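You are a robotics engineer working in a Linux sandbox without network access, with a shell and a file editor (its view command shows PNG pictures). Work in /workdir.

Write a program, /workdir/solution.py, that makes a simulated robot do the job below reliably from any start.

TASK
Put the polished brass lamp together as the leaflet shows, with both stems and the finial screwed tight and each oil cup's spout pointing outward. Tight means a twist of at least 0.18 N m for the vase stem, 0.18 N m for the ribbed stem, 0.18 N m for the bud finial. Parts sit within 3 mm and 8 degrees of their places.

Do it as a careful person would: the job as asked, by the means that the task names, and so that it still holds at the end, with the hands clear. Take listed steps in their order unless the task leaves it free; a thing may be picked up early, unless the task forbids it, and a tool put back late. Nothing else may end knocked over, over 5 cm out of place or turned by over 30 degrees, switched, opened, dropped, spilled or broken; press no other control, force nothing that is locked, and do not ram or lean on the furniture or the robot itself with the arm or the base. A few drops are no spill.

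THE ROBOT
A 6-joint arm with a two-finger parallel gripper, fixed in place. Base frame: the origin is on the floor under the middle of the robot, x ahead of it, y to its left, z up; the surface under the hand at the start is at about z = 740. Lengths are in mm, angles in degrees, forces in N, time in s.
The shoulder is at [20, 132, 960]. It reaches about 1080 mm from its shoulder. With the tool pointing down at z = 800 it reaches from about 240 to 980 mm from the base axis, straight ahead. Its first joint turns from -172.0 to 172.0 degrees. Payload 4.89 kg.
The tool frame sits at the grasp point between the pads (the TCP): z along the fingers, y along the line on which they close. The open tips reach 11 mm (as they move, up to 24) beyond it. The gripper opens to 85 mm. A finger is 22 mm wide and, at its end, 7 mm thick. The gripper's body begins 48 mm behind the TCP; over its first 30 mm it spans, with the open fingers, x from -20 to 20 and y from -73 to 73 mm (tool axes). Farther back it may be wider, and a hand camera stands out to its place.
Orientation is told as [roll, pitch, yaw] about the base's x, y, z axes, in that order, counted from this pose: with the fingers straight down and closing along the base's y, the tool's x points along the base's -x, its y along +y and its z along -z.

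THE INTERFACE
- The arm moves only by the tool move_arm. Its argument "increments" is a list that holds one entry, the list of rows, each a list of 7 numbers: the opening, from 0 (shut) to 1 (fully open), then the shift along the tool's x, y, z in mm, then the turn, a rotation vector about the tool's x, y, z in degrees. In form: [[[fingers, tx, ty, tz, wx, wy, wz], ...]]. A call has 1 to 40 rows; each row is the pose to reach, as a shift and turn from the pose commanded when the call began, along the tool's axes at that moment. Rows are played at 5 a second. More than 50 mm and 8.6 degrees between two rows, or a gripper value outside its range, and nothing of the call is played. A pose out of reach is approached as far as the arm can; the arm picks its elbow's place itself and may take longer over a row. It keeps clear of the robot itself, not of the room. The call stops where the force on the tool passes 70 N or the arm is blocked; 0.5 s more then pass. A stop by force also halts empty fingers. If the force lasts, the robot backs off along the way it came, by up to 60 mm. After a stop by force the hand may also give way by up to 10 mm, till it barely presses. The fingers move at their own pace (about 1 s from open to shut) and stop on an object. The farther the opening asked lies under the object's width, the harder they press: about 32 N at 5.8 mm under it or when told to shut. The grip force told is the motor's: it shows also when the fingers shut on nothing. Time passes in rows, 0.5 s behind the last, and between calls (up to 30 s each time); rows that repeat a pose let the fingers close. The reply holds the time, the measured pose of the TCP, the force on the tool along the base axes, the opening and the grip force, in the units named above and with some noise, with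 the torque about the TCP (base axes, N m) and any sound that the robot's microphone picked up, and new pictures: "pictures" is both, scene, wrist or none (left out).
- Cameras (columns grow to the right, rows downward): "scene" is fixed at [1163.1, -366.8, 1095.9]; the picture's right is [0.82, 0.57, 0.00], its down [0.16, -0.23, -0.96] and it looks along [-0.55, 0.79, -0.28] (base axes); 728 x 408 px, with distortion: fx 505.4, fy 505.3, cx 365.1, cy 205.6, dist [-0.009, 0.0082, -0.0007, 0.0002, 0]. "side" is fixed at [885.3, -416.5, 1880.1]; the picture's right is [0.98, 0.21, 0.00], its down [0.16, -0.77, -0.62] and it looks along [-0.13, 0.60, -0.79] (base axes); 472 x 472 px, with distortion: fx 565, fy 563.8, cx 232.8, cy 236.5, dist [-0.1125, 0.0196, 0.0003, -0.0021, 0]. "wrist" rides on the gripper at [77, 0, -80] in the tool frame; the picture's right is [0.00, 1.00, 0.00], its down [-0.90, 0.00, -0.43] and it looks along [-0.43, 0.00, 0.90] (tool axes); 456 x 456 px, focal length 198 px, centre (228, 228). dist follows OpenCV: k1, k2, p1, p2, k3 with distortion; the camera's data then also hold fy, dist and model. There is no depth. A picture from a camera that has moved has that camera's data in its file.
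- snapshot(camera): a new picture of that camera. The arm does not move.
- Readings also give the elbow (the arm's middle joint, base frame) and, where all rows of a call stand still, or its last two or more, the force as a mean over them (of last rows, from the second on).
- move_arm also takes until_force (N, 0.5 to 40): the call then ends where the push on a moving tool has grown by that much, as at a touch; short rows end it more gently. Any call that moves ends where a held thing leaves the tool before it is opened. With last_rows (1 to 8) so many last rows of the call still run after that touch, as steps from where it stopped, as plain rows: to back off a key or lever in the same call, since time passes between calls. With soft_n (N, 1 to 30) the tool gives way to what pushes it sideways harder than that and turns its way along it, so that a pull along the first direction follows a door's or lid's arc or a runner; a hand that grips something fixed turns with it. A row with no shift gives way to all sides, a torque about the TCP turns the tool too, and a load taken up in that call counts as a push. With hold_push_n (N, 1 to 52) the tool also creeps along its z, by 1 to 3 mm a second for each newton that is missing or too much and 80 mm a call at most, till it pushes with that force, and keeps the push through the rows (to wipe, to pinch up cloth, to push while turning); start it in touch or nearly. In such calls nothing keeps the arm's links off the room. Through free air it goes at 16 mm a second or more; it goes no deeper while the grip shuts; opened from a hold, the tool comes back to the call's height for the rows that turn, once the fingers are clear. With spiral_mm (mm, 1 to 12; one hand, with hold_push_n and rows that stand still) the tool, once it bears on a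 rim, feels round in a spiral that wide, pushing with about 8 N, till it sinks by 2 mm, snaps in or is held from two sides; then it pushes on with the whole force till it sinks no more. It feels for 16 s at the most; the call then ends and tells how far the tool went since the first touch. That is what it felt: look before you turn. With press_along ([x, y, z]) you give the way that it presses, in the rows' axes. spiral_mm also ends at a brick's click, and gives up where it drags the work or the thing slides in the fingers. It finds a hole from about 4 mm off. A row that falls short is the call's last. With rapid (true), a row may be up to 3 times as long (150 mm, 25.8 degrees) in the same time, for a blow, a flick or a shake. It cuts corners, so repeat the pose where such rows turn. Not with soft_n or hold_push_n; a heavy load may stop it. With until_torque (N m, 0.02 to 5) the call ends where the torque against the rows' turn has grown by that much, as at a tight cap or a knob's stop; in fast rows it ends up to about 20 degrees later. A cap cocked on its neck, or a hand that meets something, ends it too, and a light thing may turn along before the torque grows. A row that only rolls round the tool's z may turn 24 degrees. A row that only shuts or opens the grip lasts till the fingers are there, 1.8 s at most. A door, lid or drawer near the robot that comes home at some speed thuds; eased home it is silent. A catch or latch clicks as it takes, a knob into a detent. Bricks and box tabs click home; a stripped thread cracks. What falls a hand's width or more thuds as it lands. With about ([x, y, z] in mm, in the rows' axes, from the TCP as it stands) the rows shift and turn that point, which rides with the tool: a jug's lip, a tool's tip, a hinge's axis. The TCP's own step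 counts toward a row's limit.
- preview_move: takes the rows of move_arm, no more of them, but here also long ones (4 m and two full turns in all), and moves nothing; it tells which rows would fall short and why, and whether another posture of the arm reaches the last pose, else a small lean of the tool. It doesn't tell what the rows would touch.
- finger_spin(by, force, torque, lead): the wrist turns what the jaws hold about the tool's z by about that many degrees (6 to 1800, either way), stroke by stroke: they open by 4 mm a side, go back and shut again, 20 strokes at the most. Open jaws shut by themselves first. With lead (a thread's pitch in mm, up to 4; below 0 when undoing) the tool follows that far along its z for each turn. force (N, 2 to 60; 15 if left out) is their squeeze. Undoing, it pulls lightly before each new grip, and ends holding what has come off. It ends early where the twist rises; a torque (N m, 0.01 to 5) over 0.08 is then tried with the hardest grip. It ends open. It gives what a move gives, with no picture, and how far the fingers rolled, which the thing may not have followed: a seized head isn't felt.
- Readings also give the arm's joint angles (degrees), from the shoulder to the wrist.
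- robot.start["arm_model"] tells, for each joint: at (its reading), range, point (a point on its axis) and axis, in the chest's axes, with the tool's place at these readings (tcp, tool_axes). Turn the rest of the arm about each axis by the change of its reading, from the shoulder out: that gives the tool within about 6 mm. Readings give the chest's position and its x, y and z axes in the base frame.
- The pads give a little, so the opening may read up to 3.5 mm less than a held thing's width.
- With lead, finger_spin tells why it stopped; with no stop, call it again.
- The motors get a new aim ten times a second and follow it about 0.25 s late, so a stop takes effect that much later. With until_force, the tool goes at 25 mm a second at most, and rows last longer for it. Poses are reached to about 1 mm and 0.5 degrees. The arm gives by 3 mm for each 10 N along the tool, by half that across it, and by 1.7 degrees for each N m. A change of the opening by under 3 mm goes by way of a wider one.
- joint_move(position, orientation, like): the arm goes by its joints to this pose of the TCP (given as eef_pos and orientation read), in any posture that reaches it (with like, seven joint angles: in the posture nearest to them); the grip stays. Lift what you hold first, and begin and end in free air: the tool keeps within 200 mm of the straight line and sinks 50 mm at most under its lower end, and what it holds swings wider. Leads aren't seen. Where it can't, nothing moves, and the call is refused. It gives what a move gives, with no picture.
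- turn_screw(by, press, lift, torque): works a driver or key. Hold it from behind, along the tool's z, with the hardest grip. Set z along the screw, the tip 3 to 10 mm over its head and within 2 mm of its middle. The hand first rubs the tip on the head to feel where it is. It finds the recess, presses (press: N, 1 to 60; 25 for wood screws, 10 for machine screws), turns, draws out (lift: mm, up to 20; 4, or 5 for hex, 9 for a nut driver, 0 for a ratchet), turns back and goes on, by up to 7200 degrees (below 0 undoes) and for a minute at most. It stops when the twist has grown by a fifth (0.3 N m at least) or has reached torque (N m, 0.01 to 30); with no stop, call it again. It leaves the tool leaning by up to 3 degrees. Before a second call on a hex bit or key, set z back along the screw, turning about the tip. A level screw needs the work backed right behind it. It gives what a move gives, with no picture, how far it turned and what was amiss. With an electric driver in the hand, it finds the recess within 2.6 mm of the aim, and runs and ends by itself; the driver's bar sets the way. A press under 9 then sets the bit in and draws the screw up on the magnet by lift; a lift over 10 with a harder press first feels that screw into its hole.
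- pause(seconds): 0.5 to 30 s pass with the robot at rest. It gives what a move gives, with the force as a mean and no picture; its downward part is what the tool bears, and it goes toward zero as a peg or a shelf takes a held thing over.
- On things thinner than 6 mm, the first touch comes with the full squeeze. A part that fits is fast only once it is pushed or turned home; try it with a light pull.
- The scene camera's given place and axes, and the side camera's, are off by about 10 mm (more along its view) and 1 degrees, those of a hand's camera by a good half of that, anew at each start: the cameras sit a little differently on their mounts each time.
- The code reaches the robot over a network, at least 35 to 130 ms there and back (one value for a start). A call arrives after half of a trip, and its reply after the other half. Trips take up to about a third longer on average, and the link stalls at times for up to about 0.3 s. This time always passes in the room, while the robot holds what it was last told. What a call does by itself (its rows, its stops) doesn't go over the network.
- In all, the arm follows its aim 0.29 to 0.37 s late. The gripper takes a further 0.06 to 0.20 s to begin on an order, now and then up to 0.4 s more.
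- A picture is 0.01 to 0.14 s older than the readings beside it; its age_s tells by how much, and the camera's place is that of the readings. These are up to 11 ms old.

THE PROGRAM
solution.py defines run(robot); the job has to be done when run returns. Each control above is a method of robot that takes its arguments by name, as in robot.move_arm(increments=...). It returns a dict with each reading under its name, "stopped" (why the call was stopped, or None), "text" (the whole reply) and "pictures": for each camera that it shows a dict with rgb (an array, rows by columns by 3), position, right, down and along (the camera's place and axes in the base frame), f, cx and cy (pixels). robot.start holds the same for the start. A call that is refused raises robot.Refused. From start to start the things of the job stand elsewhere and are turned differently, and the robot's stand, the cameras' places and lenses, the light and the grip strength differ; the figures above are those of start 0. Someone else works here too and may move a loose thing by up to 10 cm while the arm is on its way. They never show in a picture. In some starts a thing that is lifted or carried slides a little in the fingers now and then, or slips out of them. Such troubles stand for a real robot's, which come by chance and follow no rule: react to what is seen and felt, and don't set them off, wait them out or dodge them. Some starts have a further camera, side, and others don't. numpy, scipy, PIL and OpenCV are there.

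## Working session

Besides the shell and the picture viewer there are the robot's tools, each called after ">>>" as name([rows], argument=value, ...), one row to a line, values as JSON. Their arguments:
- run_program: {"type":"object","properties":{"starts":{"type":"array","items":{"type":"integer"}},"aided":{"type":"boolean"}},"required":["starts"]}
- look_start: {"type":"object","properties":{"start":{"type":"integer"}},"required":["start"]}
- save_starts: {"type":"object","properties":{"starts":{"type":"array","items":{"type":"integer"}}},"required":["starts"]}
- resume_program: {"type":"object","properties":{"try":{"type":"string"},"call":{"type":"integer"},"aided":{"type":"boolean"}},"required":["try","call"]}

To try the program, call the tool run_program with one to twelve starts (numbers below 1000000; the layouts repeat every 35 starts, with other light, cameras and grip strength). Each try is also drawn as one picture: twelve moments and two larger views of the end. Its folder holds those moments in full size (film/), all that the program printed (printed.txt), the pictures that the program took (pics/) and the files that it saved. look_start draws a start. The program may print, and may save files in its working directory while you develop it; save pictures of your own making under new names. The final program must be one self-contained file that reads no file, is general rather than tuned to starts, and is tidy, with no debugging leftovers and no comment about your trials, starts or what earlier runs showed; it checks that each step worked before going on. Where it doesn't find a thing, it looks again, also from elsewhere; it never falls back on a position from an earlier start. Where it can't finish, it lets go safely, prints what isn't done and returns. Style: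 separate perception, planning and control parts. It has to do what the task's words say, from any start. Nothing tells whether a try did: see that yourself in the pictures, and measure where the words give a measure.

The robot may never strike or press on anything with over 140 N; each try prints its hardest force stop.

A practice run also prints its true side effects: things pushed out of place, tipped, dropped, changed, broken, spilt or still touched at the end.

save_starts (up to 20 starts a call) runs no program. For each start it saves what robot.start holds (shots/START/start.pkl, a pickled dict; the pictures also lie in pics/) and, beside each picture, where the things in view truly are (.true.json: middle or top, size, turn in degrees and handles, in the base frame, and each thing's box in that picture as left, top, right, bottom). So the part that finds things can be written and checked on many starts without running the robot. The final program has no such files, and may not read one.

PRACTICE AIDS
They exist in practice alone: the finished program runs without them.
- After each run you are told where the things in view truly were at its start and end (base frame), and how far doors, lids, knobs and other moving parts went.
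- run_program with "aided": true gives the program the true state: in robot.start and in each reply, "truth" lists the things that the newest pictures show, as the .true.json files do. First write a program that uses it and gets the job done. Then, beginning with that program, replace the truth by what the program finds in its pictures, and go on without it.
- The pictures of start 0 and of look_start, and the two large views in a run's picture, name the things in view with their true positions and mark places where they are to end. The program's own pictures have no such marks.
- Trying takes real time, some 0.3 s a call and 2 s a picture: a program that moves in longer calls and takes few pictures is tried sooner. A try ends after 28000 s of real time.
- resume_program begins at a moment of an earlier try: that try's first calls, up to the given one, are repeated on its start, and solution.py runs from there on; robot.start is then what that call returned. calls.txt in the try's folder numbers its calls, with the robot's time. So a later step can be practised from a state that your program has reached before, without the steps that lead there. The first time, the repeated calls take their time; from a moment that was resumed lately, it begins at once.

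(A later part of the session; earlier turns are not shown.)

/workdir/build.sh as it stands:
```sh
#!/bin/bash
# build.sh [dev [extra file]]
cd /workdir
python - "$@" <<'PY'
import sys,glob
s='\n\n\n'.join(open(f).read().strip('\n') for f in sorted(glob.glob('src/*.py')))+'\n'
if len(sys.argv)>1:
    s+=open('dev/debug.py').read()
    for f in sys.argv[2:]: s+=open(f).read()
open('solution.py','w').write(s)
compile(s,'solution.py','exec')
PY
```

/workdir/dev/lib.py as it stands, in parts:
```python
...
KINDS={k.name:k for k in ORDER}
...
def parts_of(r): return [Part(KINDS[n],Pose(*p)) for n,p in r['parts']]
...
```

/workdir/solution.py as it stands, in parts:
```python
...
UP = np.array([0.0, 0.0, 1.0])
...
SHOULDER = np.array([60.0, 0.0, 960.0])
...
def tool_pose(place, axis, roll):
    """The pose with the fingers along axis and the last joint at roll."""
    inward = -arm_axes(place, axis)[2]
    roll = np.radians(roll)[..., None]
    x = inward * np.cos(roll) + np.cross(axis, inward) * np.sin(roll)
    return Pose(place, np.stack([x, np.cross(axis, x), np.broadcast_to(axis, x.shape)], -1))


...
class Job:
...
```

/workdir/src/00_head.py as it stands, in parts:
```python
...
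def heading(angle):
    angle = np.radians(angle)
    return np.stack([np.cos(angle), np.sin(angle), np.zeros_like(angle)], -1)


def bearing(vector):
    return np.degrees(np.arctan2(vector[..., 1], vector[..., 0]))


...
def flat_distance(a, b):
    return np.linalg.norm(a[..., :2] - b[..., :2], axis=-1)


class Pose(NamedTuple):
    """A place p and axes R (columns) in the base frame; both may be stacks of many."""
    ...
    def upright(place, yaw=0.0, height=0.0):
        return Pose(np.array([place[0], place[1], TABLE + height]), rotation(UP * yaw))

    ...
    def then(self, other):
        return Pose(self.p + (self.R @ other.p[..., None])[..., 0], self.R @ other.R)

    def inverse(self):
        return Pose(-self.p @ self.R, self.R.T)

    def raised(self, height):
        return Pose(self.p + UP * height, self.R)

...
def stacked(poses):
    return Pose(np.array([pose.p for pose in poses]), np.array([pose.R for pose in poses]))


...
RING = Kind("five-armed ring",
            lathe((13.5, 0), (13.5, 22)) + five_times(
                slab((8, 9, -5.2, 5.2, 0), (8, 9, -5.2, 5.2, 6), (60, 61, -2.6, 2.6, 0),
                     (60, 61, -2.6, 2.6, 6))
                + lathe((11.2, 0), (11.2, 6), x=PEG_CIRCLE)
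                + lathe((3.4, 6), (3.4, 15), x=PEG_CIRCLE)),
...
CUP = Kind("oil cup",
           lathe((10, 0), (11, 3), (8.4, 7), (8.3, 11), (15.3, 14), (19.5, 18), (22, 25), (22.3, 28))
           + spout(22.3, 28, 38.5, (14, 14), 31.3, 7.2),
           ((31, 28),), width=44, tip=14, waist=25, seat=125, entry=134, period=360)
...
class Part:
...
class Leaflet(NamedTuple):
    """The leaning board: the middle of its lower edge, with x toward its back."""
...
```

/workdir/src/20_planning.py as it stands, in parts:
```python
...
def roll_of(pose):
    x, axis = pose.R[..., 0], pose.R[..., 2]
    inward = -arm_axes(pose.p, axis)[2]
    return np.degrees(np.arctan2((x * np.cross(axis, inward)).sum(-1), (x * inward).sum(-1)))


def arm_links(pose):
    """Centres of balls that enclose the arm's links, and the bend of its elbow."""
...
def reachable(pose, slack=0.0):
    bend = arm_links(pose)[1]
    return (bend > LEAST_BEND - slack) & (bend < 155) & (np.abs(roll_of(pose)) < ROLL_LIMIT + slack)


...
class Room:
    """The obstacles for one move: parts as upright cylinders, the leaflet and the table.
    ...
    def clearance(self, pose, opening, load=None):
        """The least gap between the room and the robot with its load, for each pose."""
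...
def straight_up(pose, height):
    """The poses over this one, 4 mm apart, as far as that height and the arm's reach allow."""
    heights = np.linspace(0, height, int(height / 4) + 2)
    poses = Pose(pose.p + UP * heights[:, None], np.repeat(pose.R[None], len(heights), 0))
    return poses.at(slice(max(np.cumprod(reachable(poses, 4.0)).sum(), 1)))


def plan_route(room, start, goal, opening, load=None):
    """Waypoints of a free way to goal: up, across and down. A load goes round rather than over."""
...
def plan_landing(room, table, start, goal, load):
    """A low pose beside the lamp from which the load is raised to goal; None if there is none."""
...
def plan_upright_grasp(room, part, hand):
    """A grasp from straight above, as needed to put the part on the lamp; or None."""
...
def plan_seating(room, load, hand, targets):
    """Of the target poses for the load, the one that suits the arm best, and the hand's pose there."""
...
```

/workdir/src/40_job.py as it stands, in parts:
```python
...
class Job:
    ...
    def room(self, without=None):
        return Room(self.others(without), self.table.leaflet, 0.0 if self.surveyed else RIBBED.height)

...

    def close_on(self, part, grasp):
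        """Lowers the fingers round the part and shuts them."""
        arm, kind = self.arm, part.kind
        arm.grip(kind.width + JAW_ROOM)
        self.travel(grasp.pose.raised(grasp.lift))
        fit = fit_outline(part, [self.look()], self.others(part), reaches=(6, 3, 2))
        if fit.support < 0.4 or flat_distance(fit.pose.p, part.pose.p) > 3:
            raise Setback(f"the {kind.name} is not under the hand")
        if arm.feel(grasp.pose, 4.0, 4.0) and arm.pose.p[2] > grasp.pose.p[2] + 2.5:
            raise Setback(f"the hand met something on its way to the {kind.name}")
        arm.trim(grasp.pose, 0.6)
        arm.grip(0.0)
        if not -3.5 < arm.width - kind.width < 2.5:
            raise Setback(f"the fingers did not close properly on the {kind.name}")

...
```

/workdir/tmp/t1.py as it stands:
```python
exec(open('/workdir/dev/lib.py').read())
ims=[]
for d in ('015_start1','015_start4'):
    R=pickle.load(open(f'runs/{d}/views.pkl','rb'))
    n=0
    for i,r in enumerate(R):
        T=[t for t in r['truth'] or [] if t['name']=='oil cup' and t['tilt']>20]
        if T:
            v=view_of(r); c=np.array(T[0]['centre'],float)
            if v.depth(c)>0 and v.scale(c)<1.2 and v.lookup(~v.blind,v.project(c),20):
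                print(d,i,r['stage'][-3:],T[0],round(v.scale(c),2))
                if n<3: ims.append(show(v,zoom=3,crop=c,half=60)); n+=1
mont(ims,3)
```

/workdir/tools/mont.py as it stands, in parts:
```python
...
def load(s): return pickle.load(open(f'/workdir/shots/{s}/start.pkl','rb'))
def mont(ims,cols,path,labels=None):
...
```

```bash
cd /workdir && sed -i 's/mont(ims,3)/mont(ims,3,"tmp\/a.png")/' tmp/t1.py && python tmp/t1.py >/dev/null; grep -h "DROP" runs/0*/printed.txt | cut -c1-220; grep -c "" runs/014_start0/printed.txt; grep -h "left the tool" runs/00*/printed.txt runs/01[0-3]*/printed.txt | cut -c1-200
```

```text
0 large bead 110 2s:-0 3s:-0 DROP at [-0.7  0.8 70.5] landed [-5.36 -4.85] 747.0 tilt 0
4 bud finial 170 2s:-0 3s:33/4 DROP at [ 0.7 -2.2 53.8] landed [2.26 2.43] 761.0 tilt 0
9 drip plate 110 2s:0 3s:-0 5s:-0 6s:111 DROP at [ -0.6   0.  110.6] landed [1.66 0.9 ] 751.0 tilt 0
14 drip plate 240 2s:0 3s:0 5s:0 7s:-0 8s:1 10s:0 14s:0 16s:-0 17s:0 19s:69 DROP at [ 0.9 -1.  69.5] landed [-0.81 -0.16] 751.0 tilt 0
22 small bead 170 2s:-1 3s:1 4s:0 DROP at [ -1.1  -0.3 170.4] landed [-9.9  54.31] 746.0 tilt 180
44 large bead 240 2s:1 3s:-0 DROP at [-0.2  0.  69. ] landed [-24.12  27.22] 747.0 tilt 0
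46
grip 297.3 [595.3, 694.0, 821.9] [-24.6, -8.8, 42.6] w 0.0 T [0.1, -0.02, 0.01] mean force: [-1.78, 1.57, 10.11] | stops so far: 7, the hardest at 102 N | stopped in row 1: the held thing left the too
lift 340.8 [440.1, 731.8, 825.3] [2.7, -1.0, 39.9] w 7.1 T [0.15, 0.07, -0.03] stops so far: 8, the hardest at 102 N | stopped in row 5: the held thing left the tool; the commanded pose is now the mea
      [212.5] move_arm [823.2, 507.6, 794.6] w 0.0 F [0.1, -0.3, 0.3] stopped in row 3: the held thing left the tool; the commanded pose is now the measured one
Looking again: stopped in row 3: the held thing left the tool; the commanded pose is now the measured one
      [249.0] move_arm [494.0, 382.9, 863.2] w 0.0 F [0.6, 0.1, -1.0] stopped in row 7: the held thing left the tool; the commanded pose is now the measured one
Looking again: stopped in row 7: the held thing left the tool; the commanded pose is now the measured one
      [572.3] move_arm [587.4, 685.3, 786.6] w 0.2 F [-0.3, -0.9, -0.8] stopped in row 1: the held thing left the tool; the commanded pose is now the measured one
Looking again: stopped in row 1: the held thing left the tool; the commanded pose is now the measured one
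      [1162.9] move_arm [523.2, 441.4, 933.3] w 0.0 F [0.3, -0.2, -1.9] heard: thud | stopped in row 14: the held thing left the tool; the commanded pose is now the measured one
Looking again: stopped in row 14: the held thing left the tool; the commanded pose is now the measured one
```

View /workdir/tmp/a.png

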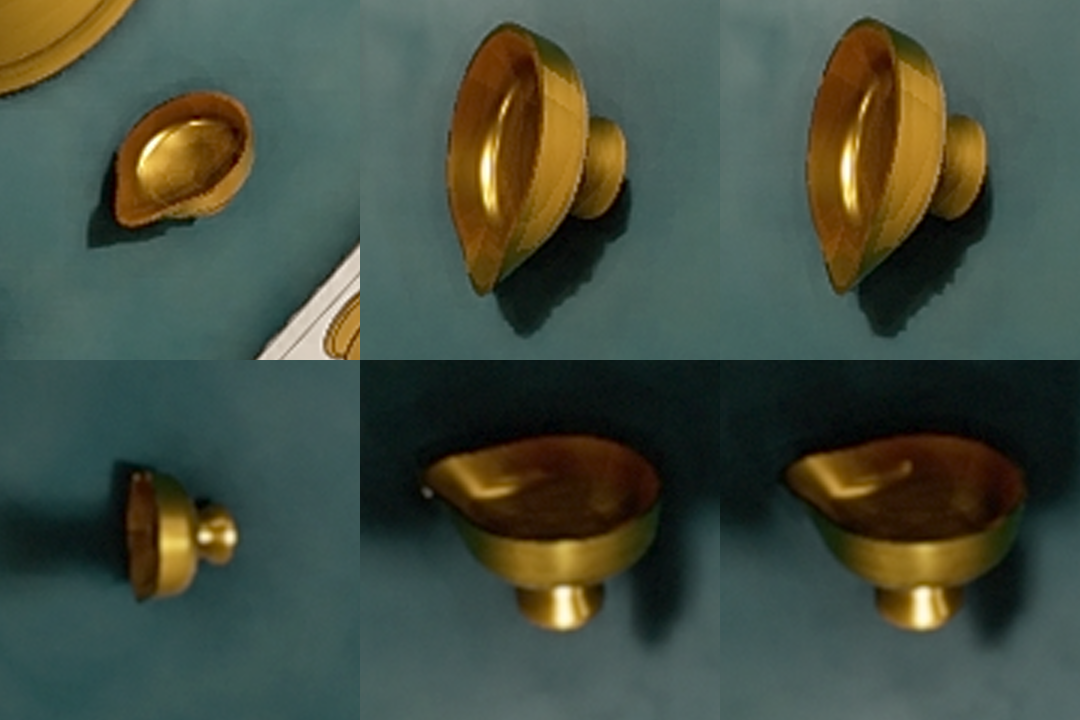

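```bash
cd /workdir && cat > tmp/t2.py <<'EOF'
exec(open('/workdir/dev/lib.py').read())
R=pickle.load(open(f'runs/015_start2/views.pkl','rb'))
last={}
for i,r in enumerate(R):
    for t in r['truth'] or []:
        if t['name'] in('lamp foot','lipped bowl','five-armed ring','bud finial','ribbed stem','vase stem','drip plate'):
            s=(t['centre'],t['yaw'],t['tilt'])
            if last.get(t['name'])!=s: print(i,r['t'],t['name'],s); last[t['name']]=s
print([t for t in R[-1]['truth']])
EOF
python tmp/t2.py | cut -c1-2500; grep -n "" runs/015_start4/calls.txt | awk -F: '$1>0' | grep -E " 9(0[5-9]|1[0-9]|2[0-5])\.[0-9]" | cut -c1-200
```

```text
0 4.9 lamp foot ([752.0, 535.0, 779.0], -107.0, 0)
0 4.9 drip plate ([424.0, 460.0, 751.0], 95.0, 0)
0 4.9 five-armed ring ([548.0, 629.0, 751.0], 46.0, 0)
0 4.9 lipped bowl ([844.0, 392.0, 752.0], -54.0, 0)
0 4.9 vase stem ([534.0, 804.0, 781.0], 148.0, 0)
0 4.9 ribbed stem ([412.0, 829.0, 785.0], -7.0, 0)
0 4.9 bud finial ([776.0, 116.0, 761.0], -168.0, 0)
26 211.7 vase stem ([442.0, 740.0, 781.0], 151.0, 0)
30 276.1 lamp foot ([717.0, 508.0, 779.0], -105.0, 0)
33 314.4 drip plate ([717.0, 509.0, 783.0], 85.0, 0)
39 541.5 lamp foot ([717.0, 508.0, 779.0], -106.0, 0)
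39 541.5 vase stem ([717.0, 508.0, 850.0], 103.0, 0)
42 588.4 five-armed ring ([718.0, 503.0, 870.0], 5.0, 0)
45 757.5 five-armed ring ([718.0, 503.0, 870.0], 4.0, 0)
45 757.5 ribbed stem ([717.0, 508.0, 926.0], -57.0, 0)
115 1436.4 five-armed ring ([718.0, 503.0, 870.0], 5.0, 0)
118 1491.5 lipped bowl ([718.0, 508.0, 938.0], -65.0, 0)
124 1765.8 five-armed ring ([718.0, 503.0, 870.0], 4.0, 0)
124 1765.8 lipped bowl ([718.0, 508.0, 938.0], -66.0, 0)
124 1765.8 ribbed stem ([717.0, 508.0, 926.0], -58.0, 0)
124 1765.8 bud finial ([717.0, 508.0, 983.0], -165.0, 0)
[{'name': 'lamp foot', 'centre': [717.0, 508.0, 779.0], 'size': [144.0, 144.0, 79.0], 'yaw': -106.0, 'tilt': 0, 'foot_top_z': [740.0, 819.0]}, {'name': 'drip plate', 'centre': [717.0, 509.0, 783.0], 'size': [152.0, 152.0, 22.0], 'yaw': 85.0, 'tilt': 0, 'foot_top_z': [772.0, 794.0]}, {'name': 'large bead', 'centre': [718.0, 509.0, 801.0], 'size': [44.0, 42.0, 15.0], 'yaw': -124.0, 'tilt': 0, 'foot_top_z': [794.0, 809.0]}, {'name': 'five-armed ring', 'centre': [718.0, 503.0, 870.0], 'size': [150.0, 143.0, 22.0], 'yaw': 4.0, 'tilt': 0, 'foot_top_z': [859.0, 881.0]}, {'name': 'oil cup', 'centre': [671.0, 563.0, 879.0], 'size': [44.0, 53.0, 28.0], 'yaw': -140.0, 'tilt': 0, 'foot_top_z': [865.0, 893.0]}, {'name': 'oil cup', 'centre': [754.0, 569.0, 879.0], 'size': [44.0, 53.0, 28.0], 'yaw': 148.0, 'tilt': 0, 'foot_top_z': [865.0, 893.0]}, {'name': 'oil cup', 'centre': [652.0, 483.0, 879.0], 'size': [44.0, 53.0, 28.0], 'yaw': -67.0, 'tilt': 0, 'foot_top_z': [865.0, 893.0]}, {'name': 'oil cup', 'centre': [722.0, 439.0, 879.0], 'size': [44.0, 53.0, 28.0], 'yaw': 4.0, 'tilt': 0, 'foot_top_z': [865.0, 893.0]}, {'name': 'oil cup', 'centre': [785.0, 493.0, 879.0], 'size': [44.0, 53.0, 28.0], 'yaw': 76.0, 'tilt': 0, 'foot_top_z':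 [865.0, 893.0]}, {'name': 'lipped bowl', 'centre': [718.0, 508.0, 938.0], 'size': [82.0, 82.0, 24.0], 'yaw': -66.0, 'tilt': 0, 'foot_top_z': [926.0, 950.0]}, {'name': 'small bead', 'centre': [717.0, 509.0, 956.0], 'size': [32.0, 30.0, 12.0], 'yaw': -132.0, 'tilt': 0, 'foot_top_z': [950.0, 962.0]}, {'name': 'vase stem', 'centre': [717.0, 508.0, 850.0], 'size': [36.0, 36.0, 82.0], 'yaw': 103.0, 'tilt': 0, 'foot_top_z': [809.0, 891.0]}, {'name': 'ribbed stem', 'centre': [717.0, 508.0, 926.0], 'size': [28.0, 28.0, 90.0], 'yaw': -58.0, 'tilt': 0, 'foot_top_z': [881.0, 971.0]}, {'name': 'bud finial', 'centre': [717.0, 508.0, 983.0], 'size': [29.0, 29.0, 43.0], 'yaw': -165.0, 'tilt': 0, 'foot_top_z': [962.0, 1005.0]}, {'name': 'leaflet', 'centre': [904.0, 686.0, 873.0], 'size': [420.0, 193.0, 265.0], 'yaw': -44.0, 'tilt': 0, 'foot_top_z': [740.0, 1005.0]}]
327:327 905.6 s move_arm
328:328 907.8 s move_arm
329:329 909.2 s move_arm
330:330 913.8 s move_arm
331:331 915.7 s move_arm
332:332 915.7 s snapshot
333:333 920.0 s move_arm
334:334 921.7 s move_arm
```

```bash
cd /workdir && cat > tmp/t3.py <<'EOF'
exec(open('/workdir/dev/lib.py').read())
R=pickle.load(open(f'runs/015_start2/views.pkl','rb'))
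r=[r for r in R if 1094<r['t']<1105 and 'close_on' in r['stage']][0]
parts=parts_of(r); hand=Pose(*r['hand'])
leaf=Leaflet(Pose.upright(np.array([842.91,618.71]),46))
cup=min((p for p in parts if p.kind is CUP),key=lambda p:flat_distance(p.pose.p,hand.p))
others=[p for p in parts if p is not cup]; room=Room(others,leaf)
g=plan_upright_grasp(room,cup,hand); load=Part(CUP,g.pose.inverse().then(cup.pose)); start=g.pose.raised(12)
ring=[p for p in parts if p.kind is RING][0].pose
pegs=[Pose.upright(ring.p+heading(y)*66,y,125) for y in ring.yaw+np.arange(0,360,72.)]
pegs=[q for q in pegs if all(flat_distance(q.p,p.pose.p)>20 for p in others if p.kind is CUP)]
place,pose=plan_seating(room,load,start,pegs); print(place.p,roll_of(pose),roll_of(start))
class T: 
    def edge_distance(s,p): return np.full(len(p),200)
goal=pose.raised(23); land=plan_landing(room,T(),start,goal,load); print(land.p,roll_of(land),room.clearance(stacked([land,goal,start]),44,load))
for a,b in((start,land),(land,goal),(start,goal)):
    try: print([w.p for w in plan_route(room,a,b,44,load)])
    except Setback as e: print(e)
up=straight_up(land,goal.p[2]-land.p[2]); print(room.clearance(up,44,load), reachable(up))
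EOF
python tmp/t3.py; sed -n 330,336p runs/015_start4/calls.txt; python - <<'EOF'
exec(open('/workdir/dev/lib.py').read())
R=pickle.load(open(f'runs/015_start4/views.pkl','rb'))
for r in R:
    if 900<r['t']<935: h=Pose(*r['hand']); print(r['t'],h.p,roll_of(h),180-h.tilt,arm_links(h)[1],r['stage'][-3:])
EOF
```

```text
[750.13 565.94 865.  ] 152.13947515536276 136.53383668209224
[750.13 335.94 794.09] 137.32254697226213 [25.61 14.   41.64]
[array([739.44, 300.12, 794.09]), array([750.13, 335.94, 794.09])]
no free way for the hand
no free way for the hand
[25.61 25.61 25.69 26.08 26.76 27.37 27.37 27.37 27.37 27.57 28.08 28.88 29.96 31.31 32.9  34.72 36.74 38.95 39.76 39.76 39.9  40.32 41.02 41.98 43.21 44.67 46.35 48.24 49.72 49.72 49.72 49.72 49.72
 49.72] [ True  True  True  True  True  True  True  True  True  True  True  True  True  True  True  True  True  True  True  True  True  True  True  True  True  True  True  True  True  True  True  True  True
  True]
330 913.8 s move_arm
331 915.7 s move_arm
332 915.7 s snapshot
333 920.0 s move_arm
334 921.7 s move_arm
335 930.0 s move_arm
336 930.0 s snapshot
915.7 [603.7 372.9 969.2] -119.90113531293275 0.10000000000019327 85.54329145045209 ['aim_spout', 'look_at', 'look']
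930.0 [ 711.   263.2 1111.4] 45.261864884923355 0.1999999999998181 59.56739036905075 ['survey', 'sweep', 'look']
933.0 [ 584.8  465.9 1110.5] 45.06481410172247 0.10000000000383125 60.1189829250498 ['survey', 'sweep', 'look']
```

```bash
cd /workdir && cp solution.py tmp/sol_ctx2.py && cat > dev/x_probe.py <<'EOF'
def _experiment(robot):
    job = Job(robot); arm = job.arm
    print(robot.start['text'][:900])
    def ok(pose):
        back = arm.pose.inverse(); s = back.then(pose)
        r = robot.preview_move(increments=[[[1.0, *map(float, s.p), *map(float, Rotation.from_matrix(s.R).as_rotvec(degrees=True))]]])
        return r['text']
    print(ok(tool_pose(SHOULDER + heading(78.) * 380 + UP * 150, -UP, np.array(90.))))
    print(ok(tool_pose(SHOULDER + heading(78.) * 600 + UP * 150, -UP, np.array(90.))))
    for z in (780, 950, 1110, 1250):
        for roll in (90., -90.):
            line = []
            for b in (-40., 0., 40., 80., 120.):
                lo, hi = 150., 650.
                for _ in range(5):
                    m = (lo + hi) / 2
                    t = ok(tool_pose(SHOULDER + heading(b) * m + UP * (z - 960), -UP, np.array(roll)))
                    if 'meet' in t or 'short' in t.split('\n')[0] and 'no row' not in t: lo = m
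                    else: hi = m
                pose = tool_pose(SHOULDER + heading(b) * hi + UP * (z - 960), -UP, np.array(roll))
                e = arm_links(pose)[0][11] - SHOULDER
                line.append(f"{hi:.0f}({e @ heading(b):.0f})")
            print(z, roll, line)
def _dev_setup():
    global _run
    _run = _experiment
EOF
./build.sh dev dev/x_probe.py
```

```text
(no output)
```

>>> resume_program(try="015_start4", call=333, aided=true)

```text
start 4: the program crashed; ended at 825 s after 0 calls; force stops 1, the hardest at 70 N; side effects: none; picture: runs/016_start4/film.png
truly, at the start (base frame, mm): lamp foot middle [655.0, 385.0, 779.0], turned -154.0 degrees; drip plate middle [406.0, 509.0, 751.0], turned -42.0 degrees; large bead middle [488.0, 678.0, 747.0], turned 27.0 degrees; five-armed ring middle [355.0, 796.0, 751.0], turned 125.0 degrees; oil cup middle [774.0, 307.0, 754.0], turned 129.0 degrees; oil cup middle [962.0, 140.0, 754.0], turned 16.0 degrees; oil cup middle [699.0, 96.0, 754.0], turned -105.0 degrees; oil cup middle [751.0, 486.0, 754.0], turned 76.0 degrees; oil cup middle [898.0, 259.0, 754.0], turned 132.0 degrees; lipped bowl middle [519.0, 290.0, 752.0], turned 71.0 degrees; small bead middle [787.0, 178.0, 746.0], turned -36.0 degrees; vase stem middle [244.0, 523.0, 781.0], turned -126.0 degrees; ribbed stem middle [633.0, 886.0, 785.0], turned -145.0 degrees; bud finial middle [850.0, 432.0, 761.0], turned 142.0 degrees
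truly, at the end (base frame, mm): lamp foot middle [655.0, 385.0, 779.0], turned -155.0 degrees; drip plate middle [655.0, 384.0, 783.0], turned -62.0 degrees; large bead middle [682.0, 416.0, 784.0], turned -75.0 degrees; five-armed ring middle [355.0, 796.0, 751.0], turned 125.0 degrees; oil cup middle [625.0, 184.0, 754.0], turned 124.0 degrees; oil cup middle [962.0, 140.0, 754.0], turned 16.0 degrees; oil cup middle [699.0, 96.0, 754.0], turned -105.0 degrees; oil cup middle [602.0, 579.0, 754.0], turned 67.0 degrees; oil cup middle [898.0, 259.0, 754.0], turned 132.0 degrees; lipped bowl middle [519.0, 290.0, 752.0], turned 71.0 degrees; small bead middle [787.0, 178.0, 746.0], turned -36.0 degrees; vase stem middle [655.0, 385.0, 850.0], turned -157.0 degrees; ribbed stem middle [589.0, 653.0, 785.0], turned -151.0 degrees; bud finial middle [850.0, 432.0, 761.0], turned 142.0 degrees
Traceback (most recent call last):
  File "solution.py", line 1485, in run
    _run(robot)
    ~~~~^^^^^^^
  File "solution.py", line 1496, in _experiment
    job = Job(robot); arm = job.arm
  File "solution.py", line 1442, in g
    r = f(*a, **k)
  File "solution.py", line 1043, in __init__
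    self.lens = View(robot.start["pictures"]["wrist"], self.arm.pose, self.arm.width, self.mount)
                     ~~~~~~~~~~~~~~~~~~~~~~~^^^^^^^^^
KeyError: 'wrist'

Traceback (most recent call last):
  File "solution.py", line 1490, in run
    print('cpu', round(_time.process_time() - t0), 'sim', _now(), 'setbacks', _S['job'].setbacks)
                                                                              ^^^^^^^^^^^^^^^^^^
AttributeError: 'Job' object has no attribute 'setbacks'
```

>>> run_program(starts=[4], aided=true)

```text
start 4: the program ran to its end; ended at 11 s after 202 calls; force stops 0; side effects: none; picture: runs/017_start4/film.png
truly, at the start (base frame, mm): lamp foot middle [655.0, 385.0, 779.0], turned -154.0 degrees; drip plate middle [406.0, 509.0, 751.0], turned -42.0 degrees; large bead middle [488.0, 678.0, 747.0], turned 27.0 degrees; five-armed ring middle [355.0, 796.0, 751.0], turned 125.0 degrees; oil cup middle [774.0, 307.0, 754.0], turned 129.0 degrees; oil cup middle [962.0, 140.0, 754.0], turned 16.0 degrees; oil cup middle [699.0, 96.0, 754.0], turned -105.0 degrees; oil cup middle [751.0, 486.0, 754.0], turned 76.0 degrees; oil cup middle [898.0, 259.0, 754.0], turned 132.0 degrees; lipped bowl middle [519.0, 290.0, 752.0], turned 71.0 degrees; small bead middle [787.0, 178.0, 746.0], turned -36.0 degrees; vase stem middle [244.0, 523.0, 781.0], turned -126.0 degrees; ribbed stem middle [633.0, 886.0, 785.0], turned -145.0 degrees; bud finial middle [850.0, 432.0, 761.0], turned 142.0 degrees
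truly, at the end (base frame, mm): lamp foot middle [655.0, 385.0, 779.0], turned -154.0 degrees; drip plate middle [406.0, 509.0, 751.0], turned -42.0 degrees; large bead middle [488.0, 678.0, 747.0], turned 27.0 degrees; five-armed ring middle [355.0, 796.0, 751.0], turned 125.0 degrees; oil cup middle [774.0, 307.0, 754.0], turned 129.0 degrees; oil cup middle [962.0, 140.0, 754.0], turned 16.0 degrees; oil cup middle [699.0, 96.0, 754.0], turned -105.0 degrees; oil cup middle [751.0, 486.0, 754.0], turned 76.0 degrees; oil cup middle [898.0, 259.0, 754.0], turned 132.0 degrees; lipped bowl middle [519.0, 290.0, 752.0], turned 71.0 degrees; small bead middle [787.0, 178.0, 746.0], turned -36.0 degrees; vase stem middle [244.0, 523.0, 781.0], turned -126.0 degrees; ribbed stem middle [633.0, 886.0, 785.0], turned -145.0 degrees; bud finial middle [850.0, 432.0, 761.0], turned 142.0 degrees
t: 0.0
eef_pos: [502.5, 252.2, 1049.2]
orientation: [0.0, 0.0, 0.0]
contact_force: [0.4, -0.5, -0.5]
wrist_torque: [-0.01, -0.01, 0.02]
width: 85.3
gripper_force: 0.1
joint angles: [14.4, 1.4, 0.0, 102.4, 103.8, 90.0, 14.4]
elbow: [65.8, 7.6, 1385.0]
chest position: [-0.0, 0.1, 959.9]
chest axes: [[1.0, 0.0, 0.0], [0.0, 1.0, 0.0], [0.0, 0.0, 1.0]]
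would fall short: row 1 (row 1: the arm would meet the robot's body; short by 109.0 mm and 9.0 degrees; no clear posture reaches the last pose from here; it does with the tool turned by [-13.0, 8.0, 0.0] degrees about the base axes)
every row is in reach
780 90.0 ['275(-7)', '275(-7)', '275(-7)', '275(-7)', '447(128)']
780 -90.0 ['275(-7)', '275(-7)', '275(-7)', '275(-7)', '650(252)']
950 90.0 ['212(-252)', '212(-252)', '212(-252)', '369(-98)', '572(104)']
950 -90.0 ['212(-252)', '212(-252)', '212(-252)', '369(-98)', '650(172)']
1110 90.0 ['181(-231)', '166(-211)', '166(-211)', '416(-93)', '634(125)']
1110 -90.0 ['166(-211)', '166(-211)', '166(-211)', '416(-93)', '650(141)']
1250 90.0 ['181(-200)', '166(-183)', '166(-183)', '400(-91)', '650(167)']
1250 -90.0 ['166(-183)', '166(-183)', '166(-183)', '400(-91)', '650(167)']
cpu 0 sim 0.0 setbacks 0
```

```bash
cd /workdir && python - <<'EOF'
exec(open('/workdir/dev/lib.py').read())
a=cv2.imread('start0/pics/000_scene.png')[...,::-1]; b=cv2.imread('start0/pics/000_side.png')[...,::-1]
mont([a,b],2,'tmp/a.png')
import json
bs=[]
for s in range(35):
    d=pickle.load(open(f'shots/{s}/start.pkl','rb')); T={}
    for f in glob.glob(f'shots/{s}/pics/*.true.json'):
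        j=json.load(open(f)); j=j if isinstance(j,list) else j.get('things',j)
        for t in j:
            if t['name'] in KINDS: T[tuple(t['centre'])]=t
    P=np.array(list(T))-SHOULDER; bs.append((bearing(P).min(),bearing(P).max(),np.hypot(*P[:,:2].T).min(),np.hypot(*P[:,:2].T).max(),bearing(np.array(d['eef_pos'])-SHOULDER)))
bs=np.array(bs); print(bs.min(0),bs.max(0))
EOF
```

```text
[-55.12  12.82 386.76 873.06 -38.76] [  24.89   88.88  614.04 1055.14   92.48]
```

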